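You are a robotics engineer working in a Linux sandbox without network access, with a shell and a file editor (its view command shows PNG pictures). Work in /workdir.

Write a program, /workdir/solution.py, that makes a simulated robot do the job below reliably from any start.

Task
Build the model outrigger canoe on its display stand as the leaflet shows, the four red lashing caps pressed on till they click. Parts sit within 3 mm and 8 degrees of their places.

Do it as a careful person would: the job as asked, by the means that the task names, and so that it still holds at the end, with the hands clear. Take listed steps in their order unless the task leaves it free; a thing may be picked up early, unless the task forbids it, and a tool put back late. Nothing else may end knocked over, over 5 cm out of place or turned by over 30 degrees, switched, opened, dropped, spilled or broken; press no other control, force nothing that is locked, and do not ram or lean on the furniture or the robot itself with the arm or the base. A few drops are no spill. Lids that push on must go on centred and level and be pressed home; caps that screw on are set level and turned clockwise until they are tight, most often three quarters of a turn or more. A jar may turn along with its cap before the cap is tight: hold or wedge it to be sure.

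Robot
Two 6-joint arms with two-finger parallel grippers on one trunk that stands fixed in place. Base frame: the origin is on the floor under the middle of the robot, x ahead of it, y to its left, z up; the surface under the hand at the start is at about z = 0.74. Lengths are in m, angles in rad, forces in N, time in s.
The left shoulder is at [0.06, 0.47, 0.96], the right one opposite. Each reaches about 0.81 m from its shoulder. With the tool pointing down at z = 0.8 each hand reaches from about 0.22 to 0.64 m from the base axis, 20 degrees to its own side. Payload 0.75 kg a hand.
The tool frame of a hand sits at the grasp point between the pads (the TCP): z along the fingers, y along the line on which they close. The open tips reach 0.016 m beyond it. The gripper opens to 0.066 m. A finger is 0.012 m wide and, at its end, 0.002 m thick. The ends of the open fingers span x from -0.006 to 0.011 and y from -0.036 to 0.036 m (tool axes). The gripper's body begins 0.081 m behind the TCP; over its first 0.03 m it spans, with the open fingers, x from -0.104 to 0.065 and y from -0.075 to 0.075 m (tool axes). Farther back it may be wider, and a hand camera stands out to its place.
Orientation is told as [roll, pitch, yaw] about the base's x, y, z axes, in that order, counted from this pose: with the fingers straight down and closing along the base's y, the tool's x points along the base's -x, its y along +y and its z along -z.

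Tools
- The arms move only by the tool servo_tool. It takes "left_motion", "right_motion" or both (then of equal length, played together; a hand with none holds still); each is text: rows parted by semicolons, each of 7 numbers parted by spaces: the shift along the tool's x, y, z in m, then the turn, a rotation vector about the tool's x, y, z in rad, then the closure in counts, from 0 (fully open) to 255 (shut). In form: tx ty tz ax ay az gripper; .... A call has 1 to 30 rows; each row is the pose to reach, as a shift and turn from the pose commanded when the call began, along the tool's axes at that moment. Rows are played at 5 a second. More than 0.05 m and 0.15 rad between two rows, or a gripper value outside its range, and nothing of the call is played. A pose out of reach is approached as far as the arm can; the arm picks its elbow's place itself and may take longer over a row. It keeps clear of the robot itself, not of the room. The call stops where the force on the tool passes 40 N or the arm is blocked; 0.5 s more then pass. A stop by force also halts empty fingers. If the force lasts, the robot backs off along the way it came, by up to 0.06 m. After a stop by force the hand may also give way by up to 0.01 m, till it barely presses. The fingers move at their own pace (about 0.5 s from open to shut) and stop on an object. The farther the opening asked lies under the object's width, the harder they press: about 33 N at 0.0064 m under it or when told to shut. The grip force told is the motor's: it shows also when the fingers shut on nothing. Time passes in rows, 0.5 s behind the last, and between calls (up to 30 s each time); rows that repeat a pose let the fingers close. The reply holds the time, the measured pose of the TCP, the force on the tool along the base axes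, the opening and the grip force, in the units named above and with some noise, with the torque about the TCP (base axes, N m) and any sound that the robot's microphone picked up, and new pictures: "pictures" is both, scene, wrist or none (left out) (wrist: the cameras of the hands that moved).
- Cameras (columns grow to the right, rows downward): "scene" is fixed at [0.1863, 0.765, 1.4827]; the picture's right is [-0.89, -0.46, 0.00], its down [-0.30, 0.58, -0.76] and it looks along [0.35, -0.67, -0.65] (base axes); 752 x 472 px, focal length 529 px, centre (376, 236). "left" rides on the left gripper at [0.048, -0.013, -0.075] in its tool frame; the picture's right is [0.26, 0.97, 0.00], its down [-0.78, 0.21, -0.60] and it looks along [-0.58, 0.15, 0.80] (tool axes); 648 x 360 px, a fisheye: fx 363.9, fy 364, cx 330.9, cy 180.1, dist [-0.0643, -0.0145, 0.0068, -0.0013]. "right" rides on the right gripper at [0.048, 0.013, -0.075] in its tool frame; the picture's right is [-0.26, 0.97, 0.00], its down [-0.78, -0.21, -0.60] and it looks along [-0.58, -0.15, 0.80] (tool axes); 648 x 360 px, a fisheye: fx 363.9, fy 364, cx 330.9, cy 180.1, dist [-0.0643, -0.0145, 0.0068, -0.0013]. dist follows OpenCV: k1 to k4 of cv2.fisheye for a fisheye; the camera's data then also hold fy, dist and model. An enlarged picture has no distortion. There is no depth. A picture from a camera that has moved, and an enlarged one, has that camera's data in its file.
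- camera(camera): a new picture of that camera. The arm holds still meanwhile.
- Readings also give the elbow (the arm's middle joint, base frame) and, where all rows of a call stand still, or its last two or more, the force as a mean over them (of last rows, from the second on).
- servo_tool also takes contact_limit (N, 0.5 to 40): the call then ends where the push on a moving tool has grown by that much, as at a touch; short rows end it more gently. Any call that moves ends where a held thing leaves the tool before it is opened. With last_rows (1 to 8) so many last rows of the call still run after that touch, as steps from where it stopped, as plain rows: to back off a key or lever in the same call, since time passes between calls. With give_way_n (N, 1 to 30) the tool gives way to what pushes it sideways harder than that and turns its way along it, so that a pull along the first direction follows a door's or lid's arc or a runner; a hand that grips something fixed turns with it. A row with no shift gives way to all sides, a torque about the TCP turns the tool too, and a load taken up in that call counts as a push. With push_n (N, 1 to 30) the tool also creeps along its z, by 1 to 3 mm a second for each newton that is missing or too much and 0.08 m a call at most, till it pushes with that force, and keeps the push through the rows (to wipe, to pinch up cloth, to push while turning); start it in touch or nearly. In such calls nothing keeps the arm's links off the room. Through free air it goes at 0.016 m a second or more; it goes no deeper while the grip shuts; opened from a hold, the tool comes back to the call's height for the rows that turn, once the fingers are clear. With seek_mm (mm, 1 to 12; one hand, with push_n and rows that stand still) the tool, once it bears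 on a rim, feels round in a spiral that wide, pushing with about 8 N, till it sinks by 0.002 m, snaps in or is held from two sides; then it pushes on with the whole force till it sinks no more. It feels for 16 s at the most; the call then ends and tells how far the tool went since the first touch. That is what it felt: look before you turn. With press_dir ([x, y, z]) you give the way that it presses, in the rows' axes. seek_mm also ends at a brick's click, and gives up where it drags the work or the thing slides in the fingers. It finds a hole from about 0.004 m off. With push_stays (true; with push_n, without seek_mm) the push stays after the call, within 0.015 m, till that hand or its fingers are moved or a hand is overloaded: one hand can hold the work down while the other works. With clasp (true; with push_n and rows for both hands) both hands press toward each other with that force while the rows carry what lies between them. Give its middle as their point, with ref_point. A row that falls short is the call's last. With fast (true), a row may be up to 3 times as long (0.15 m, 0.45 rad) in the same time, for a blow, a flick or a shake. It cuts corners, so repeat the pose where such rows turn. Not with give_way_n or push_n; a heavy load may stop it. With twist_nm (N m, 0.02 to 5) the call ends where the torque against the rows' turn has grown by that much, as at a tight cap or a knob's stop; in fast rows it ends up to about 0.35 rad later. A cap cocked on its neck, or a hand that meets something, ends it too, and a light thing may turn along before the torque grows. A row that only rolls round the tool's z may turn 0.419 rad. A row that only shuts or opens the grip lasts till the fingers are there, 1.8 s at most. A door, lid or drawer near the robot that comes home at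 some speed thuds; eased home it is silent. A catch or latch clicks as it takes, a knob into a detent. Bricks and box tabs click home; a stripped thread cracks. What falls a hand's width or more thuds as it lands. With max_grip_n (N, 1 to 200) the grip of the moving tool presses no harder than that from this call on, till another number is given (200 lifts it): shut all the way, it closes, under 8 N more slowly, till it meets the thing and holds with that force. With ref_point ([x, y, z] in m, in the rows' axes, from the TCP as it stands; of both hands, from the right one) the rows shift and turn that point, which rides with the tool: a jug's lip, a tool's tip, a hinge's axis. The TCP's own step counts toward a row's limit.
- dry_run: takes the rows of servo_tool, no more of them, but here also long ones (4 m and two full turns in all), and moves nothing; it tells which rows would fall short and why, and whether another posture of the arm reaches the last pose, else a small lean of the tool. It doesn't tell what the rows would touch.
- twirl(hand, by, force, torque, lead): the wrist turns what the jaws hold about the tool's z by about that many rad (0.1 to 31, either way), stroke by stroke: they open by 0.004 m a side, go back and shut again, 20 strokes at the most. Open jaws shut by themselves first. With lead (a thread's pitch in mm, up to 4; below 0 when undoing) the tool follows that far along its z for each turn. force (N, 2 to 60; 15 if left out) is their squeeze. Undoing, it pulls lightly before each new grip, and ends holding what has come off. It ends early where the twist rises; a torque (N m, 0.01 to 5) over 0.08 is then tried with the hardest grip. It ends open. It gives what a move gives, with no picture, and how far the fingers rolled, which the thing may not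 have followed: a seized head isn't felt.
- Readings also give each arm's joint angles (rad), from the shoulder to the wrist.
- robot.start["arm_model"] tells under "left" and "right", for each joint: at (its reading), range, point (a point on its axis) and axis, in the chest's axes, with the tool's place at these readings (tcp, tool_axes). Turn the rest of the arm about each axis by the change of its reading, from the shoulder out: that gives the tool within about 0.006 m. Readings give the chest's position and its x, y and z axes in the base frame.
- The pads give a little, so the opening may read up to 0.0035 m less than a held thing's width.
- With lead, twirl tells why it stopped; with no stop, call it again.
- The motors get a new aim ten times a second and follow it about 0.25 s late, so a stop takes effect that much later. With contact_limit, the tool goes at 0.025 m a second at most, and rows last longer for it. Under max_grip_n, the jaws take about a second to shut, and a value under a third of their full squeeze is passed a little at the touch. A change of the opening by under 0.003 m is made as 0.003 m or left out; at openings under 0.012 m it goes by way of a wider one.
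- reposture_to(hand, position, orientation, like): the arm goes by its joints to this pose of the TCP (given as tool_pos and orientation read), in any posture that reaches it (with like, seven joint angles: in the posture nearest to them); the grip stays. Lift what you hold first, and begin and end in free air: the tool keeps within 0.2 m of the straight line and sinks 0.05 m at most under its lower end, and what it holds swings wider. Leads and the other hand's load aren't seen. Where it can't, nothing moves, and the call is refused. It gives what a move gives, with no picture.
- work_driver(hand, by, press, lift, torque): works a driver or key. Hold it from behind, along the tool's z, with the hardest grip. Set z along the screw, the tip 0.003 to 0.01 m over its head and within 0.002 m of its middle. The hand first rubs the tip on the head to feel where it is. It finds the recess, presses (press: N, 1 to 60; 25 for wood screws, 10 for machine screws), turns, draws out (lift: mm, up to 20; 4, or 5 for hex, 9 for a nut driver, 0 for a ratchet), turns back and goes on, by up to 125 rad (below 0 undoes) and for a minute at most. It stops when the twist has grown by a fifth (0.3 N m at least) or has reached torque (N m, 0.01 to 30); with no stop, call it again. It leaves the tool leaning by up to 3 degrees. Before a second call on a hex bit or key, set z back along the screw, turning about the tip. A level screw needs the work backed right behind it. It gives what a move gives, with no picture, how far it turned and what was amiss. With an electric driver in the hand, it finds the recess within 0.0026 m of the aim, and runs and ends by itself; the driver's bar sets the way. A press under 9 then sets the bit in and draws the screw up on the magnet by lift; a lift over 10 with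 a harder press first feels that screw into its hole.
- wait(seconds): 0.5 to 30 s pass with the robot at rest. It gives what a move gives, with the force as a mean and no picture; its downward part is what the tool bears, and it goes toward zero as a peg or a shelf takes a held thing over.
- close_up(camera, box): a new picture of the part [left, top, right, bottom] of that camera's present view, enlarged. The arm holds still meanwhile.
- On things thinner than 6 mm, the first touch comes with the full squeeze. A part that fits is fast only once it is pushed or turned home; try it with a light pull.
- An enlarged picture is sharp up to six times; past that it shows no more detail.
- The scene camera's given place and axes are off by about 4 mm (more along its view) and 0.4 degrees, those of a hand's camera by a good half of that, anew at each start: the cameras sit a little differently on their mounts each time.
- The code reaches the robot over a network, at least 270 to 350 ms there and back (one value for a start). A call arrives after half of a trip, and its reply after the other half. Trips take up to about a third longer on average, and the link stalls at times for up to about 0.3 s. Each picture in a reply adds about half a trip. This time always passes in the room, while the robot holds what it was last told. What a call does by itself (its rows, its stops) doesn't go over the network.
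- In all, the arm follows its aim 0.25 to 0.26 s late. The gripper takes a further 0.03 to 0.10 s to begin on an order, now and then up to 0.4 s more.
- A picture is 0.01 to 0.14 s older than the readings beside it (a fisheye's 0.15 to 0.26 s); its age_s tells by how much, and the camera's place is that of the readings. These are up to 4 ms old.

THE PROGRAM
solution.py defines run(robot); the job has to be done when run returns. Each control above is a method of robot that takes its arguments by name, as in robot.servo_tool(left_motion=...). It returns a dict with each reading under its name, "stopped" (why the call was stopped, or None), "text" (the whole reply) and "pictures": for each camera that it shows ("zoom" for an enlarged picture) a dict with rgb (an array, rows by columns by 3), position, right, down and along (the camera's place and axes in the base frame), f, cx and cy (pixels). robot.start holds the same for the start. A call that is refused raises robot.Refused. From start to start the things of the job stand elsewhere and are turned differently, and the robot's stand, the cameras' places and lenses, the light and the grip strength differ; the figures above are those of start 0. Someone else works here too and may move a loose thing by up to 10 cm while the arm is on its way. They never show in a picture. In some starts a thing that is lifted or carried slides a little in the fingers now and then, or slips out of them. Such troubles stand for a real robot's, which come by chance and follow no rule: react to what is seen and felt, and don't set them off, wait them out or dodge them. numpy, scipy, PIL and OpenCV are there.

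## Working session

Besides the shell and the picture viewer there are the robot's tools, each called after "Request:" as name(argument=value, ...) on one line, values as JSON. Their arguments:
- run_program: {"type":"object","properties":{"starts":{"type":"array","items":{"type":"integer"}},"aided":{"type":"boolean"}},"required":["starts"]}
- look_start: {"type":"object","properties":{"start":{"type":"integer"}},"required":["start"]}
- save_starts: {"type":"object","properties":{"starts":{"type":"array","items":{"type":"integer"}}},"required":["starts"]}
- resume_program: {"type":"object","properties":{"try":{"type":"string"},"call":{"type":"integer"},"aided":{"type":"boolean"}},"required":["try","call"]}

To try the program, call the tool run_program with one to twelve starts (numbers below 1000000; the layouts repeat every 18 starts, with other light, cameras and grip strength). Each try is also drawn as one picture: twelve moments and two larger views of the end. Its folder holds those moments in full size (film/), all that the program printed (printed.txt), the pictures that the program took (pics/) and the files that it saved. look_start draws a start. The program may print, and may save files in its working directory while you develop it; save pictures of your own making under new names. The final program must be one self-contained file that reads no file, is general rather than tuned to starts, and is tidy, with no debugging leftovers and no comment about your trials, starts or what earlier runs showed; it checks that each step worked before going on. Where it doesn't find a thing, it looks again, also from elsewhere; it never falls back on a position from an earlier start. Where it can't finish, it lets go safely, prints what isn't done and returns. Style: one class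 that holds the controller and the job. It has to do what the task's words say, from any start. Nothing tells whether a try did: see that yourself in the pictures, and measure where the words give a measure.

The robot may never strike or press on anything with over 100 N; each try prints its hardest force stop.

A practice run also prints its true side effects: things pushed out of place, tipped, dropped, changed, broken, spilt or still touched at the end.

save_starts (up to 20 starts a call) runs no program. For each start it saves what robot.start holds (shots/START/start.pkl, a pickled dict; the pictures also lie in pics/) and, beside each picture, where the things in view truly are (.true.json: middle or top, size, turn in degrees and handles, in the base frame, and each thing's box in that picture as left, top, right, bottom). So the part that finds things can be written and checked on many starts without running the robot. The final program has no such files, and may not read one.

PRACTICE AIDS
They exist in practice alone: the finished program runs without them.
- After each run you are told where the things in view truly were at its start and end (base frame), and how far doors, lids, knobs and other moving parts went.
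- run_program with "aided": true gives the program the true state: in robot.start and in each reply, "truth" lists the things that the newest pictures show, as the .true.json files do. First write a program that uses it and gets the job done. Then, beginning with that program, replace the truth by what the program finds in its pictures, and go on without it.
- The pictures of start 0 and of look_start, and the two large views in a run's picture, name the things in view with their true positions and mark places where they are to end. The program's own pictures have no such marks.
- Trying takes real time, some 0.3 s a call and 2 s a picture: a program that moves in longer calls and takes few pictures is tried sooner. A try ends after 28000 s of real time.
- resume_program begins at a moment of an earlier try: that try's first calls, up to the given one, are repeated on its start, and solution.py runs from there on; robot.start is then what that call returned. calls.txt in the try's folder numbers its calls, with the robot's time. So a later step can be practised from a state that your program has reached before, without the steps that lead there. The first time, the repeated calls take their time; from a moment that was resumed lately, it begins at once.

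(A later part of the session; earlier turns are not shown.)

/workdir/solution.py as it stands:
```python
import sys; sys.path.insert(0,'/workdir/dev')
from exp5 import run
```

```bash
cd /workdir/src; cat job.py; cd ../dev; for f in aid.py mock.py devkit.py exp6.py t20.py u10.py top.py draw.py; do echo "#### $f"; cat $f; done
```

```text
from fit import *


class Job(Fit):
    # -------------------------------------------------------------- bringing the stand within reach

    def stand_gaps(self, poses, points):
        """For each pose of the stand, the gap between the points and the stand with all that is on it."""
        stand, gaps = self.the("stand"), np.full(len(poses), 0.05)
        for thing in self.things:
            if thing.found and self.rides_on(thing, stand):
                corners = apply(inverse(self.pose(stand)) @ self.pose(thing), thing.form.corners)
                low, high = corners.min(0), corners.max(0)
                near = points[points[:, 2] > TABLE + low[2] - 6 * MM, :2]
                near = near[np.unique((near / 0.006).round(), axis=0, return_index=True)[1]]
                local = (near - poses[:, None, :2, 3]) @ poses[:, :2, :2]
                gaps = np.minimum(gaps, np.maximum(low[:2] - local, local - high[:2]).max(2).min(1, initial=1))
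        return gaps

    def work_cost(self, poses):
        """How badly the stand would suit the work: it should lie across, near the front and between the arms."""
        x, y = poses[:, :2, 3].T
        near = max(self.table[0] + 0.075, 0.385)
        return (np.maximum(x - near, 4 * (near - x)) / 0.06 + ((y - 0.02) / 0.15) ** 2 + np.arcsin(np.abs(poses[:, 0, 0]).clip(0, 1)) / 0.3)

    def drags(self, points, count=500):
        """The ways to drag the stand clear of the points, the best first: the cost, the pose, the hand and the grasp."""
        stand = self.the("stand")
        W, grasps, solid = self.pose(stand), KINDS["stand"].grasps, self.cloud([stand])
        riders = np.concatenate([solid, *[apply(self.pose(thing), thing.form.skin) for thing in self.things if thing.parent is stand]])
        across = (np.pi / 2 - heading(W) + np.pi / 2) % np.pi - np.pi / 2
        moves = self.random.uniform([0.38 - W[0, 3], -0.12, -0.1], [0, 0.12, 1.3], (count, 3)) * [1, 1, across]
        moves[:, 1] *= self.random.random(count) ** 2
        moves[::2, 2] = across
        paths = np.array([[frame(rotation(Z * turn * share) @ W[:3, :3], W[:3, 3] + np.array([x, y, 0]) * share) for share in np.linspace(0, 1, 9)]
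                          for x, y, turn in moves])
        points = points[norm(points[:, :2] - W[:2, 3] + [0.1, 0], axis=1) < 0.45]
        gaps = np.array([self.stand_gaps(paths[:, i], points) for i in range(9)]).T
        costs = self.work_cost(paths[:, -1]) + np.maximum(0, 1 - gaps[:, 2:].min(1) / 0.02)
        starts = {hand: self.stances("stand", W, hand, riders, 0.01)[0] for hand in HANDS if not self.arms[hand].load}
        for i in np.argsort(costs):
            if (gaps[i] >= np.minimum(gaps[i, 0] - MM + 0.002 * np.arange(9), 0.007)).all():
                tools = paths[i, 2::3, None] @ np.array([grasp.T for grasp in grasps])
                options = [(cost, hand, j) for hand in starts for j, cost in enumerate(starts[hand] + self.awkwardness(hand, tools, WIDEST, 0.01).max(0))]
                for cost, hand, j in sorted(options)[:3]:
                    if np.isfinite(cost + sum(self.tightness(hand, T, grasps[j].width, solid) for T in tools[:, j])):
                        yield costs[i], paths[i], hand, grasps[j]
                        break

    def drag(self, path, hand, grasp):
        stand = self.the("stand")
        self.make_room(hand, path[::4] @ grasp.T)
        self.pick(stand, hand, grasp)
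        self.play(hand, [self.solve(hand, shifted(W, Z * (self.pose(stand)[2, 3] - W[2, 3])) @ inverse(stand.T)) for W in path[1:]], 0.06, learn=False)
        pivot = frame(p=apply(self.tool(hand), PAD))
        self.release(hand, None)
        self.lay(stand, 3, 0.08, pivot)
        riders = [thing for thing in self.things if thing.parent is stand]
        for thing in riders:
            self.loosen(thing, 0.5, 0.005)
        self.peer(hand, apply(self.pose(stand), np.array([[0.06, 0, 0.04], [-0.06, 0, 0.04]])), (0.26, 0.36), across=[0.5 * X, 0.5 * Y])
        if not self.look(self.arms[hand].camera, [stand, *riders[:2]])[0] > FAIR:
            self.lose(stand, "the stand is not where it was dragged")

    def bring_stand(self, good_enough, clear_way=False):
        """Drags the stand toward the robot, as far as there is room, till it is good enough."""
        stand = self.the("stand")
        for _ in range(6):
            if good_enough():
                return
            now, points = self.work_cost(self.pose(stand)[None])[0], self.cloud([stand])
            cost, *how = next(self.drags(points), [np.inf])
            self.note("drag %.2f -> %.2f" % (now, cost))
            if clear_way and cost > 1.8:
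                loose = [thing for thing in self.loose() if self.ground(self.middle(thing)) == TABLE]
                best, path, *_ = next(self.drags(self.cloud([stand, *loose])), [np.inf] * 2)
                blocks = [thing for thing in loose if best < min(cost, now) - 0.6 and self.stand_gaps(path, apply(self.pose(thing), thing.form.skin)).min() < 0.008]
                if blocks:
                    self.park(min(blocks, key=lambda thing: self.access(thing)[0]),
                              np.concatenate([apply(W, stand.form.skin[::4] * [1.4, 1.1, 1]) for W in path]))
                    continue
            if cost > now - 0.35:
                return
            self.drag(*how)

    def make_way(self, step):
        """Brings the cradles for the float or the hull within reach; if the part itself is in the way, a hand holds it up meanwhile."""
        def cost():
            return min(costs.min() for costs in self.finishing(step, step.thing).values())

        self.bring_stand(lambda: cost() < 1.5)
        if cost() > 2.2 and step.thing.parent is None:
            hand = HANDS[int(self.middle(self.the("stand"))[1] > 0)]
            self.retire(self.fetch(step.thing, {side: self.leverage(step) + (side != hand) for side in HANDS}))
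            self.bring_stand(lambda: cost() < 1)

    # -------------------------------------------------------------- the job

    def choose(self, step):
        """Takes the loose part of the step's kind that is easiest to get at."""
        loose = [thing for thing in self.things if thing.kind == step.kind and thing.step is None]
        self.search([thing for thing in loose if not any(other.found for other in loose)][:1])
        loose = [thing for thing in loose if thing.found]
        if not loose:
            raise Setback("found no %s" % step.kind)
        step.thing = min(loose, key=lambda thing: self.access(thing)[0])
        step.thing.step = step

    def install(self, step):
        if step.thing is None:
            self.choose(step)
        thing = step.thing
        if step.kind in ("float", "hull") and thing.parent is not self.the("stand"):
            self.make_way(step)
        if step.kind == "tiki" and thing.parent is None:
            self.face(thing, 3)
        if thing.parent is not self.the("stand") or not self.in_place(step):
            hand = self.fetch(thing, self.finishing(step, thing))
            self.present(step, hand)
            self.insert(step, hand)
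            self.let_go(step, hand)
        if step.kind == "tiki":
            self.face(thing, 6)
        if not self.in_place(step):
            raise Setback("the %s does not sit right" % step.kind)
        step.done = True

    def recover(self):
        """After a setback: finds out what the hands still hold, gets them clear and looks for what is lost."""
        for hand, arm in self.arms.items():
            thing = arm.load
            if thing and self.opening(hand) < max(arm.held_at - 0.012, min(0.6 * MM, arm.held_at / 2)):
                self.attach(thing, None)
                arm.load, thing.found, thing.fallen = None, False, True
                self.slide(hand, shifted(self.tool(hand), Z * 0.03))
            elif thing is self.the("stand"):
                self.release(hand, None)
                thing.found = False
        for thing in self.things:
            if not thing.found and thing.T.any() and (thing.step or thing.kind == "stand") and thing.T[2, 3] > 0.5:
                self.searched[:] = 0
                self.search([thing], self.middle(thing), 8)
                if not thing.found:
                    thing.fallen = True
                    self.search([thing], self.middle(thing))
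                if not thing.found:
                    raise Setback("the %s is lost" % thing.kind)

    def persist(self, action, *arguments, tries=7):
        """Does something, recovering from its setbacks."""
        for attempt in range(tries):
            try:
                if attempt:
                    self.recover()
                return action(*arguments)
            except Setback as setback:
                self.note("SETBACK", setback)
                last = setback
        raise last

    def build(self):
        self.survey()
        self.steps[0].thing, self.steps[0].done = self.the("stand"), True
        self.snap("step0")
        self.carry_on()

    def carry_on(self):
        stand = self.the("stand")
        for i, step in enumerate(self.steps):
            if not step.done:
                self.note("-----", i, step.kind)
                self.persist(self.install, step)
                if step.kind == "hull":
                    self.persist(self.bring_stand, lambda: self.work_cost(self.pose(stand)[None])[0] < 1, True)
                caps = [other for other in self.steps if other.kind == "cap" and other.done and not other.clicked]
                if len(caps) == 2:
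                    self.persist(self.press, caps, tries=3)
                self.snap("step%d" % i)
        for hand in HANDS:
            self.retire(hand)
#### aid.py
import sys; sys.path.insert(0,'/workdir/src')
from core import *
import shapes,json,pickle,time
np.set_printoptions(precision=3,suppress=True,linewidth=170)
NAMES={'canoe display stand':'stand','canoe hull':'hull','outrigger float':'float','outrigger boom':'boom','canoe seat':'seat','bamboo platform':'platform','tiki figure':'tiki','little drum':'drum','carved prow':'prow','tall stern post':'stern','paddle':'paddle','large beige sail':'large_sail','small red sail':'small_sail','red lashing cap':'cap'}
def truth(s):
    d={}
    for c in('scene','left','right'):
        for t in json.load(open(f'/workdir/shots/{s%18}/pics/000_{c}.true.json'))['things']: d[(t['name'],tuple(t['centre']))]=t
    return list(d.values())
def layout(s,forms):
    """(name, pose) from the saved truth"""
    out=[]
    for t in truth(s):
        n=NAMES.get(t['name'])
        if not n: continue
        R=rotation(Z*np.radians(t['yaw']))
        if n=='prow' and t['tilt']>60: R=R@rotation(X*np.pi/2)
        elif n in('prow',): R=R@rotation(-Y*np.radians(t['tilt']))
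        elif n in('stern','large_sail','small_sail'): R=R@rotation(Y*np.radians(t['tilt']))
        T=frame(R,np.array(t['centre'])-R@forms(n).centre)
        if t['foot_top_z'][0]<0.7405 and n!='prow' and t['tilt']==0: T[2,3]=TABLE
        out.append((n,T))
        if n=='large_sail':
            x,y=t['centre'][0]*1e3,t['centre'][1]*1e3+7; z=740; a=-np.pi/2
            out+=[('sail_rack',placed(x,y-20,z,a)),('post_rack',placed(x-100,y-40,z,a)),('paddle_rack',placed(x-175,y-40,z,a))]
            if not any('red sail' in u['name'] for u in truth(s)): out.append(('small_sail',placed(x,y-82,743,a)@frame(rotation(Y*0.05))))
    return out
class Tap:
    """logs replies"""
    def __init__(s,robot): s.r=robot; s.start=robot.start; s.Refused=robot.Refused; s.n=0; s.t={}
    def __getattr__(s,name):
        f=getattr(s.r,name)
        def call(**kw):
            t=time.time(); r=f(**kw); s.n+=1; s.hear(name,r); s.t[name]=s.t.get(name,0)+time.time()-t; s.last=r; return r
        return call
    def hear(s,name,r):
        usual=('t','text','pictures','stopped','truth','chest position','chest axes','stops so far','arm_model')
        odd={k:v for k,v in r.items() if k not in usual and not k.startswith(('left_','right_')) and 'joints allow' not in k and 'of its own' not in k}
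        if r.get('stopped'): odd['stopped']=r['stopped']
        if odd: print('   !!',s.n,name,str(odd)[:300],file=open('log.txt','a'))
#### mock.py
from aid import *
from PIL import Image
class Mock:
    """kinematics only"""
    class Refused(Exception): pass
    def __init__(s,k):
        s.start=pickle.load(open(f'/workdir/shots/{k%18}/start.pkl','rb')); s.r={k:v for k,v in s.start.items() if k!='pictures'}; s.r['stopped']=None
        s.aim={h:frame(DOWN,s.start[h+'_tool_pos']) for h in HANDS}
    def set(s,h,T):
        s.aim[h]=T; s.r[h+'_tool_pos']=T[:3,3].tolist(); s.r[h+'_orientation']=Rotation.from_matrix(T[:3,:3]@DOWN).as_euler('xyz').tolist(); return dict(s.r)
    def reposture_to(s,hand,position,orientation): return s.set(hand,frame(Rotation.from_euler('xyz',orientation).as_matrix()@DOWN,position))
    def servo_tool(s,**kw):
        for h in HANDS:
            if h+'_motion' in kw:
                rows=np.array([[float(x) for x in r.split()] for r in kw[h+'_motion'].split(';')]); assert len(rows)<=30; P=[np.eye(4)]+[twist(r[:6]) for r in rows]
                for a,b in zip(P,P[1:]): assert norm((a-b)[:3,3])<=0.05 and angle(a,b)<=0.15
                s.r[h+'_grip_width']=float(np.interp(rows[-1,6],CLOSURES[1][::-1],CLOSURES[0][::-1])); s.r['t']+=0.2*len(rows)+0.8; s.set(h,s.aim[h]@P[-1])
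        return dict(s.r)
    def close_up(s,camera,box):
        assert 0<=box[0]<box[2]<=648 and 0<=box[1]<box[3]<=360,box
        return dict(pictures=dict(zoom=dict(rgb=np.zeros((648,648,3),np.uint8),f=500,cx=324,cy=324)))
#### devkit.py
"""development wrappers: logging, overlays, snapshots"""
from draw import *
import os,copy
class Dev:
    tag=''; keep=False
    def begin(s): s.views=[]; s.t0=time.time(); os.makedirs('o',exist_ok=True)
    def say(s,*a): print('[%d %.0fs]'%(s.robot.n,s.reading['t']),*a,file=open('log.txt','a'))
    def align(s,view,things,*a,**k):
        sc=super().align(view,things,*a,**k); n=s.robot.n
        im=draw(bright(view.rgb),s.outlines(view,things,700)); cv2.putText(im,'%d %s %s'%(n,view.camera.name,' '.join('%s%.2f'%((t.kind or 'f')[:3],x) for t,x in zip(things,sc))),(5,im.shape[0]-8),0,0.7,(255,255,0),2)
        cv2.imwrite('o/%04d.jpg'%n,im[...,::-1],[1,88])
        if s.keep:
            arm=view.camera.parent
            pickle.dump(dict(pic=s.robot.last['pictures']['zoom'],Tc=s.pose(view.camera),cam=view.camera.name,mount=view.camera.T,w={h:s.opening(h) for h in HANDS},tools={h:s.tool(h) for h in HANDS},q={h:s.joints(h) for h in HANDS},
                things=[(t.kind,s.pose(t),getattr(t.parent,'hand',None)) for t in s.things if t.found],tag=s.tag),open('o/%04d.pkl'%n,'wb'))
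        return sc
    def send(s,hand,aims,**k):
        q0=s.joints(hand); a0=joints_for(hand,s.arms[hand].aim)
        try: super().send(hand,aims,**k)
        finally: pickle.dump(dict(n=s.robot.n,hand=hand,q0=q0,a0=a0,aims=[joints_for(hand,a) for a in aims[-3:]],count=len(aims),q=s.joints(hand),F=s.reading[hand+'_contact_force'],T=s.reading[hand+'_ft_torque']),open('moves.pkl','ab'))
    def snap(s,name):
        d={k:v for k,v in vars(s).items() if k not in('robot','views')}; d['reading']={k:v for k,v in s.reading.items() if k!='pictures'}
        forms={id(v.form):k for k,v in KINDS.items()}
        class P(pickle.Pickler):
            def persistent_id(p,o): return forms.get(id(o))
        P(open('snap_%s_%d.pkl'%(name,s.robot.n),'wb')).dump(d)
    def unsnap(s,path):
        class U(pickle.Unpickler):
            def persistent_load(p,k): return KINDS[k].form
        vars(s).update(U(open(path,'rb')).load()); s.robot.n=int(path.split('_')[-1][:-4]); s.begin()
def sheet(run,ids,cols=4,size=480,out='/workdir/v/a.png'):
    import glob
    d=glob.glob('/workdir/runs/%s*'%run)[0]; fs=sorted(glob.glob(d+'/o/*.jpg'))
    fs=[f for f in fs if (ids[0]<=int(f[-8:-4])<=ids[1] if isinstance(ids,tuple) else int(f[-8:-4]) in ids)]
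    tile([cv2.imread(f)[...,::-1] for f in fs],cols,size,out,['']*len(fs))
def resume(cls,robot,run,name):
    import glob
    b=cls.__new__(cls); b.robot=Tap(robot); b.unsnap(glob.glob('/workdir/runs/%s*/snap_%s_*.pkl'%(run,name))[-1]); return b
if __name__=='__main__': sheet(sys.argv[1],eval(sys.argv[2]),*map(int,sys.argv[3:]))
#### exp6.py
from devkit import *
from job import *
import traceback
class Exp(Dev,Job):
    def note(b,*a): b.say(*a)
    def overview(b,hand):
        v=super().overview(hand); cv2.imwrite('o/w%04d.jpg'%b.robot.n,bright(v.rgb)[...,::-1],[1,88]); return v
    def survey(b):
        super().survey(); pickle.dump([(t.kind,b.pose(t),t.found) for t in b.things],open('layout.pkl','wb')); b.say('MISSING',[t.kind for t in b.things if not t.found])
def run(robot):
    if robot.start['t']<1: b=Exp(Tap(robot)); b.begin(); go=b.build
    else: b=resume(Exp,robot,*open('/workdir/dev/resume.txt').read().split()); go=b.carry_on
    try: go()
    except Exception as e: b.say(traceback.format_exc()); print('FAILED',repr(e))
#### t20.py
"""offline: the whole job with perfect sight and no physics"""
import os; os.chdir('/tmp')
from mock import *
from top import *
from job import *
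import traceback
class Dry(Job):
    verbose=False
    def note(b,*a):
        if not isinstance(a[0],str): return
        if b.verbose: print(*a)
        elif a[0] in('SETBACK','park') or str(a[0]).startswith('plan') and a[-1]: b.out.append(' '.join(map(str,a if not str(a[0]).startswith('plan') else (b.now,a[0][5:],a[-1]))))
        if a[0]=='-----': b.now=a[2]
    def snap(b,n): pass
    def look(b,camera,things,*a,**k): return np.full(len(things),0.8)
    def face(b,*a): return True
    def search(b,*a,**k): pass
    def lean_on(b,*a): b.reading['heard']='snap'
    def grip(b,hand,o,**k):
        super().grip(hand,o,**k)
    def pick(b,th,hand,g,a=0): b.robot.width[hand]=g.width; a and b.out.append("askew %s %.1f"%(th.kind,a)); super().pick(th,hand,g,a)
    def open_and_leave(b,hand): b.robot.width[hand]=0; super().open_and_leave(hand)
    def lag(b,arm,q,way): return 0*q
    def survey(b):
        L=found(b.k); b.searched=np.zeros(len(CELLS))
        for n in KIT:
            t=b.add(n); i=next((i for i,(m,W) in enumerate(L) if m==n),None)
            if i is not None: b.put(t,None,L.pop(i)[1])
        b.table=(b.cloud()[:,0].min(),0.68,-0.55,0.55)
        for t in b.things:
            if not t.found and t.kind in('cap','seat'):
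                s,c=b.free_spots(t,b.cloud()); ok=(s[:,1,3]<-0.22)&(s[:,2,2]>0.99); b.put(t,None,s[ok][0])
        for h in HANDS: b.anchor(h,b.solve(h,REST[h]))
class M(Mock):
    def servo_tool(s,**kw):
        r=super().servo_tool(**kw)
        for h in HANDS: r[h+'_grip_width']=s.r[h+'_grip_width']=max(s.r[h+'_grip_width'],s.width[h])
        return r
ims=[]
for k in map(int,sys.argv[1].split(',')):
    m=M(k); m.width=dict.fromkeys(HANDS,0); b=Dry(m); b.k=k; b.out=[]; b.verbose=len(sys.argv)>2; t0=time.time()
    try: b.build()
    except Setback as e: pass
    except Exception: traceback.print_exc()
    W=b.pose(b.the('stand')); print(k,'%.0fs'%(time.time()-t0),'sim %.0f'%m.r['t'],(W[:2,3]*1e3).round(),round(np.degrees(heading(W))),'undone',sum(not s.done for s in b.steps),'|'.join(dict.fromkeys(b.out)),flush=True)
#### u10.py
import sys; sys.argv=['x','99']
exec(open('/workdir/dev/t20.py').read().split('ims=[]')[0])
for k,name in ((2,'drum'),(6,'drum'),(8,'drum'),(15,'drum'),(14,'drum'),(17,'drum'),(4,'prow'),(5,'prow'),(3,'prow'),(8,'prow'),(1,'tiki'),(9,'tiki'),(15,'tiki')):
    m=M(k); m.width=dict.fromkeys(HANDS,0); b=Dry(m); b.k=k; b.survey(); t=b.the(name); spec=KINDS[name]; h='left'
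    tools=raised(b.pose(t)@spec.tools,spec.widths); aw=b.awkwardness(h,tools,spec.widths); best=[]
    for i,j in zip(*np.nonzero(np.isfinite(aw))):
        g={}
        for o in b.things:
            if o is not t and o.found and o.kind not in('hull','float','stand'): g[o.kind]=min(b.clearance(h,b.solve(h,tools[i,j]@frame(p=Z*z)),apply(b.pose(o),o.form.skin),spread_for(spec.widths[i,0]),floor=0) for z in(0,-0.045))
        o=sorted(g,key=g.get); best.append((round(g[o[0]]*1e3),o[0],round(g[o[1]]*1e3),o[1],tools[i,j][:3,2].round(2).tolist()))
    print(k,name,(b.middle(t)[:2]*1e3).round(),len(best),max(best,default=0),max(best,key=lambda x:x[2],default=[0]*4)[:4])
#### top.py
"""top view of believed things"""
from draw import *
COL={'stand':(60,150,220),'hull':(170,60,50),'float':(220,200,140),'cap':(255,0,0),'platform':(200,190,60),'boom':(220,130,40)}
def top(things,extra=(),k=0.36):
    im=np.full((int(640*k),int(1320*k),3),70,np.uint8); px=lambda P:np.c_[(660-P[:,1]*1e3)*k,(800-P[:,0]*1e3)*k].astype(np.int32)
    for x in range(200,800,100): cv2.line(im,(0,int((800-x)*k)),(9999,int((800-x)*k)),(90,90,90))
    cv2.line(im,(int(660*k),0),(int(660*k),999),(90,90,90))
    for name,W in things:
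        for l in KINDS[name].form.lumps: cv2.fillConvexPoly(im,cv2.convexHull(px(apply(W,l))),COL.get(name,(150,150,150) if name in TOPS else (255,255,255)))
    for W in extra: cv2.polylines(im,[px(apply(W,np.array([[0,0,0],*oblong(-150,150,-87,87,0),[-150,-87,0]])*MM))],False,(0,255,0),1)
    return im
def found(k):
    import glob
    fs=sorted(glob.glob('/workdir/runs/*_start%d/layout.pkl'%k)); L=layout(k,lambda n:KINDS[n].form)
    if not fs: return L
    F=[(n,W) for n,W,f in pickle.load(open(fs[-1],'rb')) if f]
    return F+[(n,W) for n,W in L if n in('prow','drum') and not any(m==n for m,_ in F)]
if __name__=='__main__': tile([top(found(k)) for k in range(18)],3)
#### draw.py
from aid import *
def draw(rgb,lines,scale=1,cols=((0,255,0),(0,255,255),(255,0,255),(255,255,0),(80,160,255))):
    im=cv2.resize(np.ascontiguousarray(rgb),None,fx=scale,fy=scale,interpolation=cv2.INTER_CUBIC) if scale!=1 else np.array(rgb).copy()
    for i,l in enumerate(lines):
        for p in l.pixels:
            x,y=np.round((p+0.5)*scale-0.5).astype(int)
            if 0<=x<im.shape[1] and 0<=y<im.shape[0]: im[y,x]=cols[i%len(cols)]; im[y,min(x+1,im.shape[1]-1)]=cols[i%len(cols)]
    return im
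def bright(rgb,g=0.65): return (255*(np.asarray(rgb)/255.)**g).astype(np.uint8)
def tile(ims,cols,size=None,out='/workdir/v/a.png',labels=None):
    if size: ims=[cv2.resize(i,(size,int(size*i.shape[0]/i.shape[1])),interpolation=cv2.INTER_AREA) for i in ims]
    H=max(i.shape[0] for i in ims); W=max(i.shape[1] for i in ims); rows=-(-len(ims)//cols); S=np.zeros((rows*H,cols*W,3),np.uint8)
    for k,i in enumerate(ims):
        y,x=k//cols*H,k%cols*W; S[y:y+i.shape[0],x:x+i.shape[1]]=i
        cv2.putText(S,str(labels[k] if labels else k),(x+4,y+16),0,0.55,(255,255,0),2)
    cv2.imwrite(out,S[...,::-1])
```

```bash
cd /workdir; sed -i 's/exp5/exp6/' solution.py; cat solution.py
```

```text
import sys; sys.path.insert(0,'/workdir/dev')
from exp6 import run
```

Request:
run_program(starts=[4,0,10,12])

```text
start 4: the program ran to its end; ended at 798 s after 474 calls; force stops 1, the hardest at 40 N; side effects: canoe float is still touched; picture: runs/036_start4/film.png
truly, at the start (base frame, m): canoe display stand middle [0.518, 0.05, 0.758], turned -90.0 degrees; canoe hull middle [0.317, 0.033, 0.769], turned -87.0 degrees; outrigger float middle [0.383, 0.076, 0.769], turned -91.0 degrees; outrigger boom middle [0.344, -0.452, 0.749], turned 105.0 degrees; outrigger boom middle [0.593, -0.148, 0.749], turned 71.0 degrees; canoe seat middle [0.425, -0.268, 0.751], turned -16.0 degrees; canoe seat middle [0.319, -0.254, 0.751], turned 146.0 degrees; canoe seat middle [0.404, -0.341, 0.751], turned -107.0 degrees; bamboo platform middle [0.531, -0.435, 0.753], turned -66.0 degrees; tiki figure middle [0.43, 0.246, 0.764], turned -78.0 degrees; little drum middle [0.305, 0.273, 0.755], turned 162.0 degrees; carved prow middle [0.515, 0.229,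 0.746], turned 158.0 degrees; tall stern post middle [0.46, 0.462, 0.791], turned -90.0 degrees; paddle middle [0.385, 0.45, 0.799], turned -90.0 degrees; paddle middle [0.385, 0.37, 0.799], turned -90.0 degrees; large beige sail middle [0.56, 0.443, 0.873], turned -90.0 degrees
truly, at the end (base frame, m): canoe display stand middle [0.546, 0.04, 0.758], turned -88.0 degrees; canoe hull middle [0.317, 0.033, 0.769], turned -87.0 degrees; outrigger float middle [0.484, 0.038, 0.792], turned -88.0 degrees; outrigger boom middle [0.344, -0.452, 0.749], turned 105.0 degrees; outrigger boom middle [0.593, -0.148, 0.749], turned 71.0 degrees; canoe seat middle [0.425, -0.268, 0.751], turned -16.0 degrees; canoe seat middle [0.319, -0.254, 0.751], turned 146.0 degrees; canoe seat middle [0.404, -0.341, 0.751], turned -107.0 degrees; bamboo platform middle [0.531, -0.435, 0.753], turned -66.0 degrees; tiki figure middle [0.43, 0.246, 0.764], turned -78.0 degrees; little drum middle [0.305, 0.273, 0.755], turned 162.0 degrees; carved prow middle [0.515, 0.229, 0.746], turned 158.0 degrees; tall stern post middle [0.46, 0.462, 0.791], turned -90.0 degrees; paddle middle [0.385, 0.45, 0.799], turned -90.0 degrees; paddle middle [0.385, 0.37, 0.799], turned -90.0 degrees; large beige sail middle [0.56, 0.443, 0.873], turned -90.0 degrees
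FAILED Setback('no place to put the float down')
not done [1, 2, 3, 4, 5, 6, 7, 8, 9, 10, 11, 12, 13, 14, 15, 16, 17, 18, 19, 20] cpu 94 real 997 ['259752']

start 0: the program ran to its end; ended at 268 s after 145 calls; force stops 0; side effects: none; picture: runs/036_start0/film.png
truly, at the start (base frame, m): canoe display stand middle [0.597, 0.037, 0.758], turned -78.0 degrees; canoe hull middle [0.36, -0.023, 0.769], turned -95.0 degrees; outrigger float middle [0.438, 0.028, 0.769], turned -91.0 degrees; outrigger boom middle [0.458, -0.419, 0.749], turned 173.0 degrees; outrigger boom middle [0.627, -0.251, 0.749], turned -101.0 degrees; canoe seat middle [0.63, -0.196, 0.751], turned 64.0 degrees; canoe seat middle [0.368, -0.351, 0.751], turned 56.0 degrees; canoe seat middle [0.672, -0.402, 0.751], turned -95.0 degrees; bamboo platform middle [0.652, -0.534, 0.749], turned -31.0 degrees; tiki figure middle [0.46, 0.272, 0.764], turned -43.0 degrees; little drum middle [0.367, 0.38, 0.755], turned 145.0 degrees; carved prow middle [0.384, 0.266, 0.746], turned 66.0 degrees; tall stern post middle [0.51, 0.412, 0.791], turned -90.0 degrees; paddle middle [0.435, 0.4, 0.799], turned -90.0 degrees; paddle middle [0.435, 0.32, 0.799], turned -90.0 degrees; large beige sail middle [0.61, 0.393, 0.873], turned -90.0 degrees
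truly, at the end (base frame, m): canoe display stand middle [0.505, 0.025, 0.758], turned -86.0 degrees; canoe hull middle [0.557, 0.029, 0.791], turned -86.0 degrees; outrigger float middle [0.444, 0.022, 0.791], turned -86.0 degrees; outrigger boom middle [0.458, -0.419, 0.749], turned 173.0 degrees; outrigger boom middle [0.627, -0.251, 0.749], turned -101.0 degrees; canoe seat middle [0.63, -0.196, 0.751], turned 64.0 degrees; canoe seat middle [0.368, -0.351, 0.751], turned 56.0 degrees; canoe seat middle [0.672, -0.402, 0.751], turned -95.0 degrees; bamboo platform middle [0.652, -0.534, 0.749], turned -31.0 degrees; tiki figure middle [0.46, 0.272, 0.764], turned -43.0 degrees; little drum middle [0.367, 0.38, 0.755], turned 145.0 degrees; carved prow middle [0.384, 0.266, 0.746], turned 66.0 degrees; tall stern post middle [0.51, 0.412, 0.791], turned -90.0 degrees; paddle middle [0.435, 0.4, 0.799], turned -90.0 degrees; paddle middle [0.435, 0.32, 0.799], turned -90.0 degrees; large beige sail middle [0.61, 0.393, 0.873], turned -90.0 degrees
FAILED Setback('no way to take the seat to its place')
not done [3, 4, 5, 6, 7, 8, 9, 10, 11, 12, 13, 14, 15, 16, 17, 18, 19, 20] cpu 50 real 301 ['248180']

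start 10: the program ran to its end; ended at 1524 s after 742 calls; force stops 1, the hardest at 40 N; side effects: none; picture: runs/036_start10/film.png
truly, at the start (base frame, m): canoe display stand middle [0.52, 0.043, 0.758], turned -85.0 degrees; canoe hull middle [0.301, 0.129, 0.769], turned -92.0 degrees; outrigger float middle [0.375, 0.009, 0.769], turned -97.0 degrees; outrigger boom middle [0.497, -0.233, 0.749], turned 91.0 degrees; outrigger boom middle [0.565, -0.169, 0.749], turned 93.0 degrees; canoe seat middle [0.459, -0.304, 0.751], turned 18.0 degrees; canoe seat middle [0.539, -0.49, 0.751], turned 73.0 degrees; canoe seat middle [0.321, -0.391, 0.751], turned -52.0 degrees; bamboo platform middle [0.468, -0.375, 0.756], turned 180.0 degrees; tiki figure middle [0.498, 0.27, 0.764], turned -27.0 degrees; little drum middle [0.361, 0.508, 0.755], turned 70.0 degrees; carved prow middle [0.287, 0.521, 0.746], turned 170.0 degrees; tall stern post middle [0.46, 0.462, 0.791], turned -90.0 degrees; paddle middle [0.385, 0.45, 0.799], turned -90.0 degrees; paddle middle [0.385, 0.37, 0.799], turned -90.0 degrees; large beige sail middle [0.56, 0.443, 0.873], turned -90.0 degrees
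truly, at the end (base frame, m): canoe display stand middle [0.387, 0.043, 0.758], turned -81.0 degrees; canoe hull middle [0.442, 0.052, 0.791], turned 99.0 degrees; outrigger float middle [0.327, 0.034, 0.791], turned -81.0 degrees; outrigger boom middle [0.398, -0.041, 0.811], turned -81.0 degrees; outrigger boom middle [0.371, 0.127, 0.811], turned -81.0 degrees; canoe seat middle [0.449, 0.007, 0.799], turned -81.0 degrees; canoe seat middle [0.442, 0.053, 0.799], turned 99.0 degrees; canoe seat middle [0.435, 0.098, 0.799], turned -81.0 degrees; bamboo platform middle [0.468, -0.375, 0.756], turned 180.0 degrees; tiki figure middle [0.295, 0.32, 0.764], turned 180.0 degrees; little drum middle [0.361, 0.508, 0.755], turned 70.0 degrees; carved prow middle [0.287, 0.521, 0.746], turned 170.0 degrees; paddle middle [0.385, 0.45, 0.799], turned -90.0 degrees; paddle middle [0.385, 0.37, 0.799], turned -90.0 degrees; large beige sail middle [0.56, 0.443, 0.873], turned -90.0 degrees; small red sail middle [0.56, 0.326, 0.844], turned -90.0 degrees
FAILED Setback('a cap has not clicked')
not done [10, 11, 12, 13, 14, 15, 16, 17, 18, 19, 20] cpu 203 real 1789 ['262376']

start 12: the program ran to its end; ended at 397 s after 173 calls; force stops 7, the hardest at 40 N; side effects: canoe hull is still touched; picture: runs/036_start12/film.png
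truly, at the start (base frame, m): canoe display stand middle [0.535, -0.03, 0.758], turned -102.0 degrees; canoe hull middle [0.32, -0.044, 0.769], turned -90.0 degrees; outrigger float middle [0.388, -0.036, 0.769], turned -89.0 degrees; outrigger boom middle [0.527, -0.303, 0.749], turned 89.0 degrees; outrigger boom middle [0.573, -0.34, 0.749], turned -89.0 degrees; canoe seat middle [0.51, -0.219, 0.751], turned -86.0 degrees; canoe seat middle [0.292, -0.31, 0.751], turned -20.0 degrees; canoe seat middle [0.426, -0.239, 0.751], turned -114.0 degrees; bamboo platform middle [0.512, -0.439, 0.756], turned -9.0 degrees; tiki figure middle [0.268, 0.018, 0.764], turned 5.0 degrees; little drum middle [0.37, 0.198, 0.755], turned -98.0 degrees; carved prow middle [0.295, 0.324, 0.746], turned -134.0 degrees; tall stern post middle [0.46, 0.362, 0.791], turned -90.0 degrees; paddle middle [0.385, 0.35, 0.799], turned -90.0 degrees; paddle middle [0.385, 0.27, 0.799], turned -90.0 degrees; large beige sail middle [0.56, 0.343, 0.873], turned -90.0 degrees
truly, at the end (base frame, m): canoe display stand middle [0.535, -0.03, 0.758], turned -102.0 degrees; canoe hull middle [0.585, -0.044, 0.812], turned -102.0 degrees; outrigger float middle [0.475, -0.017, 0.792], turned -102.0 degrees; outrigger boom middle [0.527, -0.303, 0.749], turned 89.0 degrees; outrigger boom middle [0.573, -0.34, 0.749], turned -89.0 degrees; canoe seat middle [0.51, -0.219, 0.751], turned -86.0 degrees; canoe seat middle [0.292, -0.31, 0.751], turned -20.0 degrees; canoe seat middle [0.426, -0.239, 0.751], turned -114.0 degrees; bamboo platform middle [0.512, -0.439, 0.756], turned -9.0 degrees; tiki figure middle [0.268, 0.018, 0.764], turned 5.0 degrees; little drum middle [0.37, 0.198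, 0.755], turned -98.0 degrees; carved prow middle [0.295, 0.324, 0.746], turned -134.0 degrees; tall stern post middle [0.46, 0.362, 0.791], turned -90.0 degrees; paddle middle [0.385, 0.35, 0.799], turned -90.0 degrees; paddle middle [0.385, 0.27, 0.799], turned -90.0 degrees; large beige sail middle [0.56, 0.343, 0.873], turned -90.0 degrees
FAILED Setback('the right hand was stopped: stopped in row 2 (right hand): the force on the tool passed its limit at 40 N (the readings are from after the stop); the commanded pose is now the measured one')
not done [2, 3, 4, 5, 6, 7, 8, 9, 10, 11, 12, 13, 14, 15, 16, 17, 18, 19, 20] cpu 78 real 413 ['259636']
```

```bash
cd /workdir/runs; cut -c1-200 036_start4/log.txt | grep -v -e confirm -e "  try" | sed -n 1,90p
```

```text
[6 14s] known []
[16 28s] known [0.732 0.711 0.739 0.711]
[25 40s] known [0.5   0.716]
[33 50s] known [0.692 0.781 0.569 0.754 0.744]
[38 60s] known [0.702 0.728 0.757   nan 0.7  ]
[45 68s] known [0.724 0.718 0.771 0.687 0.792]
[49 75s] known [0.582 0.687 0.756 0.664]
[52 80s] known [0.773 0.559 0.703 0.624 0.816]
[57 88s] cal [0.659 0.789 0.747] [0.778 0.727]
[60 94s] cal [0.703 0.763 0.78 ] [0.707 0.723]
[63 100s] cal [0.757 0.718 0.766] [0.484 0.764]
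[67 110s] cal [0.666 0.768 0.726] [0.724 0.785]
[70 116s] cal [0.687 0.793 0.769] [0.698 0.842]
[73 122s] cal [0.752 0.757 0.79 ] [0.721 0.401]
[75 133s] search [698. 528. 748.]
[76 133s] known [0.797 0.569]
[78 142s] search [ 683. -294.  748.]
[79 142s] known [0.832 0.821 0.672 0.789]
[81 153s] search [683. 313. 748.]
[82 153s] known [0.808 0.644]
[83 159s] search [317. 556. 748.]
[84 159s] known [0.458]
[86 167s] search [ 317. -556.  748.]
[87 167s] known [0.8]
[88 174s] search [451. -94. 748.]
[89 174s] known [0.76  0.798 0.79    nan   nan]
[91 183s] search [323. 419. 748.]
[92 183s] known [0.457   nan 0.778   nan]
[95 192s] search [ 623. -553.  748.]
[96 192s] known [0.832]
[97 196s] search [ 311. -328.  748.]
[98 196s] known [0.823 0.735 0.737 0.785 0.782]
[99 201s] search [ 561. -116.  748.]
[100 201s] known [0.684 0.791   nan   nan   nan]
[103 214s] search [636. 134. 748.]
[104 214s] known [0.754 0.747]
[105 219s] search [439. 213. 748.]
[106 219s] known [0.773 0.751 0.764 0.22  0.803]
[107 224s] search [601.  13. 748.]
[108 224s] known [0.72  0.797 0.714]
[110 232s] search [ 417. -216.  748.]
[111 232s] known [  nan 0.736 0.687 0.824 0.826]
[113 241s] search [573. 547. 748.]
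[114 241s] known [0.644 0.785 0.434 0.804]
[115 248s] search [551. 191. 748.]
[116 248s] known [0.709   nan   nan 0.625 0.754]
[116 248s]   weak prow [0.65  0.524 1.   ]
[118 258s] search [345. -25. 748.]
[119 258s] known [0.687 0.772 0.784   nan 0.777]
[120 262s] search [483. -62. 748.]
[121 262s] known [0.728 0.802 0.767 0.774   nan]
[123 272s] search [508.  81. 748.]
[124 272s] known [0.74  0.751 0.786 0.747 0.71 ]
[126 283s] search [ 433. -337.  748.]
[127 283s] known [0.791 0.771 0.64  0.791 0.751]
[127 283s] MISSING ['stern', 'paddle', 'paddle']
[127 283s] ----- 1 float
[127 283s] plan 0.16 left [0. 0. 9.] [ 0.208  0.    -0.978] None
[129 289s]   sighted float [0.806]
[131 292s]   sighted float [0.812 0.814 0.779]
[133 295s] grip float left 19.6 20.6
[138 304s]   insp [0.69 0.69] [0.61 0.6 ] rel [ 0.2 -0.1 32.3 -0.1 -1.1 -0.3]
[142 308s]   insp [0.69 0.6 ] [0.28 0.41] rel [-0.3  0.4 16.4  0.5  0.2 -0.1]
[144 308s]   REGAIN float [0.597 0.65 ] [ -3.862   0.054  -0.097  28.909 -20.076   4.147]
[146 308s]   insp [0.68 0.61] [0.55 0.62] rel [-1.9  0.1 15.6  1.5  1.4 -0.1]
[148 316s]   trimmed 2 [ 0.   0.1  0.   0.1 -0.2  0.5] 7.9
[149 317s]   down 8.5 [-0.7 -1.4  7.  -0.5  0.2 -0.3] [-1.7, 0.8, 4.1]
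[150 318s]   down 4.5 [-0.1 -0.6  2.7 -0.   0.2 -0. ] [3.6, -3.9, 5.1]
[151 319s]   down 0.5 [-0.3 -0.8  2.  -0.1  0.1  0.1] [-13.4, 11.9, 8.5]
[152 320s]   down -3.0 [ 0.2 -0.   1.5 -0.   0.  -0. ] [-20.7, 18.1, 9.8]
[153 323s]   wiggle 1 [ 0.7  0.5  1.4  0.1 -0.2  0.1] [12.8, -11.5, -6.1]
[154 326s]   wiggle 1.8 [ 0.   0.6  1.5  0.4 -0.2  0.2] [11.3, -10.0, -5.9]
[155 329s]   wiggle 2.6 [-0.2  0.6  1.4  0.1 -0.2  0.1] [22.1, -19.0, -6.7]
[157 329s]   insp [0.64 0.57] [0.49 0.72] rel [-0.5 -1.1  2.8 -0.6 -0.1 -0.1]
[159 329s]   REGAIN float [0.622 0.601] [-0.105 -0.192  0.575 13.663  7.755  0.824]
[161 329s]   insp [0.64 0.53] [0.5  0.71] rel [-0.3 -0.8  2.5  0.6 -0.4 -0.1]
[162 335s]   down 8.5 [ 0.4  0.6  9.5  1.3 -0.9 -0.2] [16.5, -14.6, -6.7]
[163 337s]   down 4.5 [-0.5 -0.1  7.3  0.2 -0.1 -0.1] [-18.6, 15.9, 6.4]
[164 340s]   wiggle 1 [-0.5 -1.1  4.5 -0.2  0.1  0.3] [5.2, -5.5, -8.4]
[165 341s]   down 0.6 [-0.3 -0.1  2.6 -0.   0.1  0.1] [-18.2, 15.4, 7.5]
[166 342s]   down -3.0 [ 0.2  0.4  2.4  0.1 -0.1 -0. ] [-7.8, 8.2, 12.4]
[167 344s]   wiggle 1 [ 0.8  0.3  2.4 -0.1 -0.1 -0. ] [17.1, -13.9, -5.6]
[168 347s]   wiggle 1.8 [ 1.2  0.9  2.4  0.  -0.1 -0. ] [22.1, -18.3, -4.6]
[169 351s]   wiggle 2.6 [ 0.3  0.4  2.4  0.2 -0.1 -0.1] [22.0, -17.7, -6.0]
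[172 352s]   insp [0.69 0.57] [0.63 0.65] rel [-1.1  0.1 25.3  0.9 -0.1 -0.3]
[176 356s]   insp [0.66 0.61] [0.6  0.65] rel [-0.  -0.3 14.  -0.4 -0.  -0.1]
[182 366s]   trimmed 5 [ 0.4  0.9  0.   0.1 -0.  -0.1] 5.8
[183 367s]   down 8.5 [-0.5 -1.3  8.  -0.4  0.2  0.1] [-13.5, 12.2, 3.5]
[184 368s]   down 4.5 [-0.  -0.7  4.2 -0.4  0.2 -0. ] [-9.3, 8.3, 4.9]
[185 369s]   down 0.5 [ 1.1  1.1  2.8  0.1 -0.1  0.1] [0.2, -0.6, 11.2]
```

```bash
cd /workdir/runs; cut -c1-170 036_start4/log.txt | grep -v -e confirm -e "  try" -e known -e search -e "  down" -e wiggle | sed -n 20,75p; echo; grep -e "try stern" -e "try paddle " -e "confirm stern" -e "confirm paddle " -e rack -e sail 036_start4/log.txt
```

```text
[159 329s]   REGAIN float [0.622 0.601] [-0.105 -0.192  0.575 13.663  7.755  0.824]
[161 329s]   insp [0.64 0.53] [0.5  0.71] rel [-0.3 -0.8  2.5  0.6 -0.4 -0.1]
[172 352s]   insp [0.69 0.57] [0.63 0.65] rel [-1.1  0.1 25.3  0.9 -0.1 -0.3]
[176 356s]   insp [0.66 0.61] [0.6  0.65] rel [-0.  -0.3 14.  -0.4 -0.  -0.1]
[182 366s]   trimmed 5 [ 0.4  0.9  0.   0.1 -0.  -0.1] 5.8
[191 379s]   insp [0.63 0.58] [0.54 0.71] rel [ 0.8  0.2  3.1 -0.9 -0.2  0.1]
[201 395s]   insp [0.69 0.57] [0.59 0.65] rel [-1.  -0.1 26.1  0.9  0.2 -0.4]
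[205 399s]   insp [0.66 0.65] [0.6  0.66] rel [-1.1 -2.3 14.8 -0.3  0.2 -0.1]
[206 402s]   trimmed 1 [ 0.4 -0.   0.  -0.4 -0.1  0.2] 6.1
[216 419s]   insp [0.57 0.58] [0.53 0.69] rel [ 0.7 -0.1  3.4 -0.7 -0.3 -0.1]
[226 436s]   insp [0.7  0.66] [0.62 0.64] rel [-0.6  1.3 26.2  0.9  0.  -0.1]
[230 439s]   insp [0.66 0.58] [0.6  0.66] rel [-0.7  0.5 15.4 -0.1 -0.  -0.2]
[232 443s]   trimmed 2 [-0.5 -0.1  0.   0.4 -0.7 -0. ] 5.0
[241 456s]   insp [0.62 0.55] [0.53 0.68] rel [-0.5 -0.8  3.1 -0.5 -0.3 -0. ]
[251 473s]   insp [0.69 0.61] [0.62 0.64] rel [-0.2  0.1 27.6  0.5  0.   0.1]
[252 476s] SETBACK the float did not go in
[252 476s] plan 0.29 left [0. 0. 9.] [ 0.208  0.    -0.978] None
[256 480s]   insp [0.69 0.66] [0.27 0.62] rel [-0.7  2.8 33.4  0.6 -1.3 -0.1]
[258 480s]   REGAIN float [0.668 0.39 ] [  5.718  -0.267  -0.725 -15.985   4.397  -2.476]
[260 480s]   insp [0.76 0.67] [0.23 0.56] rel [ 4.2  3.  35.2  0.1 -1.6 -0.1]
[264 487s]   insp [0.74 0.54] [0.42 0.67] rel [-0.5 -0.8 28.2  0.4  1.3 -0.2]
[266 487s]   REGAIN float [0.55  0.678] [-6.2   -0.091 -0.663 16.671  8.776  1.067]
[268 487s]   insp [0.73 0.52] [0.62 0.66] rel [-6.5 -0.9 28.2  0.9  1.1 -0.1]
[272 494s]   insp [0.67 0.65] [0.5  0.66] rel [-0.9 -1.4 13.8  0.   0.3  0.1]
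[274 494s]   REGAIN float [0.603 0.596] [ 1.257 -0.29   0.04  21.7   13.588  3.222]
[276 494s]   insp [0.68 0.64] [0.46 0.67] rel [ 0.5 -1.  13.4  1.7 -0.4  0.1]
[283 509s]   trimmed 6 [ 0.2 -1.2  0.   0.2 -0.3  0.1] 18.7
[291 521s]   insp [0.61 0.56] [0.45 0.68] rel [ 0.2 -0.7  3.6 -1.4 -0.8 -0.2]
[293 521s]   REGAIN float [0.655 0.644] [  0.711   0.355   1.108 -20.457   4.599  -3.854]
[295 521s]   insp [0.65 0.56] [0.5  0.68] rel [ 0.7 -1.1  3.4 -2.4 -0.9 -0.3]
[304 541s]   insp [0.7  0.66] [0.64 0.66] rel [-0.5  0.  27.8 -0.   0.1  0. ]
[308 544s]   insp [0.67 0.63] [0.58 0.69] rel [ 1.2  0.6 19.6  0.3 -0.4 -0.1]
[309 547s]   trimmed 1 [ 0.1  0.2  0.  -0.2 -0.1  0.3] 10.0
[318 561s]   insp [0.61 0.49] [0.41 0.67] rel [ 0.8 -0.1  3.5  1.1 -1.2  0.4]
[320 561s]   REGAIN float [0.586 0.653] [ -0.913   0.375   1.542 -14.117 -17.525   0.408]
[322 561s]   insp [0.6  0.56] [0.53 0.68] rel [-0.  -0.4  2.6  1.2 -0.1  0.1]
[332 581s]   insp [0.65 0.65] [0.64 0.68] rel [-0.4  1.  27.2  0.4  0.   0.4]
[336 585s]   insp [0.69 0.62] [0.59 0.66] rel [ 1.  -0.8 12.2 -0.9 -0.1 -0.2]
[339 590s]   trimmed 3 [-0.1  0.3  0.  -0.3 -1.   0. ] 1.9
[348 605s]   insp [0.65 0.59] [0.42 0.7 ] rel [ 1.1  0.3  3.4  0.8 -1.4  0.2]
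[350 605s]   REGAIN float [0.621 0.638] [ -1.012   0.135   1.207   1.039 -16.673   2.079]
[352 605s]   insp [0.63 0.57] [0.55 0.69] rel [ 0.2  0.2  2.9  1.5 -0.5 -0.1]
[360 624s]   insp [0.7  0.51] [0.64 0.67] rel [ 1.   0.3 28.6  0.8 -0.5 -0.1]
[364 628s]   insp [0.69 0.65] [0.36 0.63] rel [-0.3 -1.1 13.9  0.2  0.  -0.3]
[366 628s]   REGAIN float [0.643 0.673] [ 0.293  0.442  2.681 -4.229  8.025 -1.691]
[368 628s]   insp [0.69 0.64] [0.59 0.67] rel [-0.2 -2.  11.  -0.3 -0.2 -0.3]
[374 640s]   trimmed 5 [-0.2 -0.1  0.  -0.5 -0.5  0.3] 8.9
[383 655s]   insp [0.65 0.59] [0.47 0.68] rel [-0.1 -0.2  3.2 -0.3 -0.9  0.2]
[385 655s]   REGAIN float [0.608 0.593] [ -0.632   0.185   0.986 -13.416 -11.97   -0.686]
[387 655s]   insp [0.69 0.56] [0.51 0.69] rel [-0.4 -0.3  2.8 -0.3 -0.3 -0. ]
[397 676s]   insp [0.71 0.55] [0.66 0.68] rel [-0.5  1.3 27.2  0.7  0.   0.1]
[398 679s] SETBACK the float did not go in
[398 679s] plan 0.48 left [0. 0. 9.] [ 0.208  0.    -0.978] None
[402 682s]   insp [0.67 0.54] [0.65 0.65] rel [ 0.7  3.5 29.6  0.9 -0.1  0.1]
[406 686s]   insp [0.67 0.63] [0.68 0.69] rel [ 1.2  0.2 17.2 -0.7 -0.2 -0.3]
[411 694s]   trimmed 4 [ 0.5  0.   0.  -0.  -0.4 -0.2] 2.5

[9 14s]   try paddle_rack [0.656 0.878 0.828]
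[10 14s] confirm paddle_rack [np.float64(0.55)] False
[16 28s]   try sail_rack [0.549 0.87  0.734]
[17 28s] confirm sail_rack [np.float64(0.57)] False
[17 28s]   try paddle_rack [0.634 0.833 1.   ]
[18 28s] confirm paddle_rack [np.float64(0.59)] [456. 362. 752.]
[25 40s]   try sail_rack [0.752 0.763 1.   ]
[26 40s] confirm sail_rack [np.float64(0.72)] [561. 420. 748.]
[26 40s]   try large_sail [0.831 0.851 1.   ]
[27 40s] confirm large_sail [np.float64(0.72)] [559. 438. 874.]
[33 50s]   try small_sail [0.826 0.874 1.   ]
[34 50s] confirm small_sail [np.float64(0.79)] [561. 329. 846.]
[92 183s]   try post_rack [0.659 0.798 0.719]
[93 183s] confirm post_rack [np.float64(0.64)] [391. 378. 748.]
```

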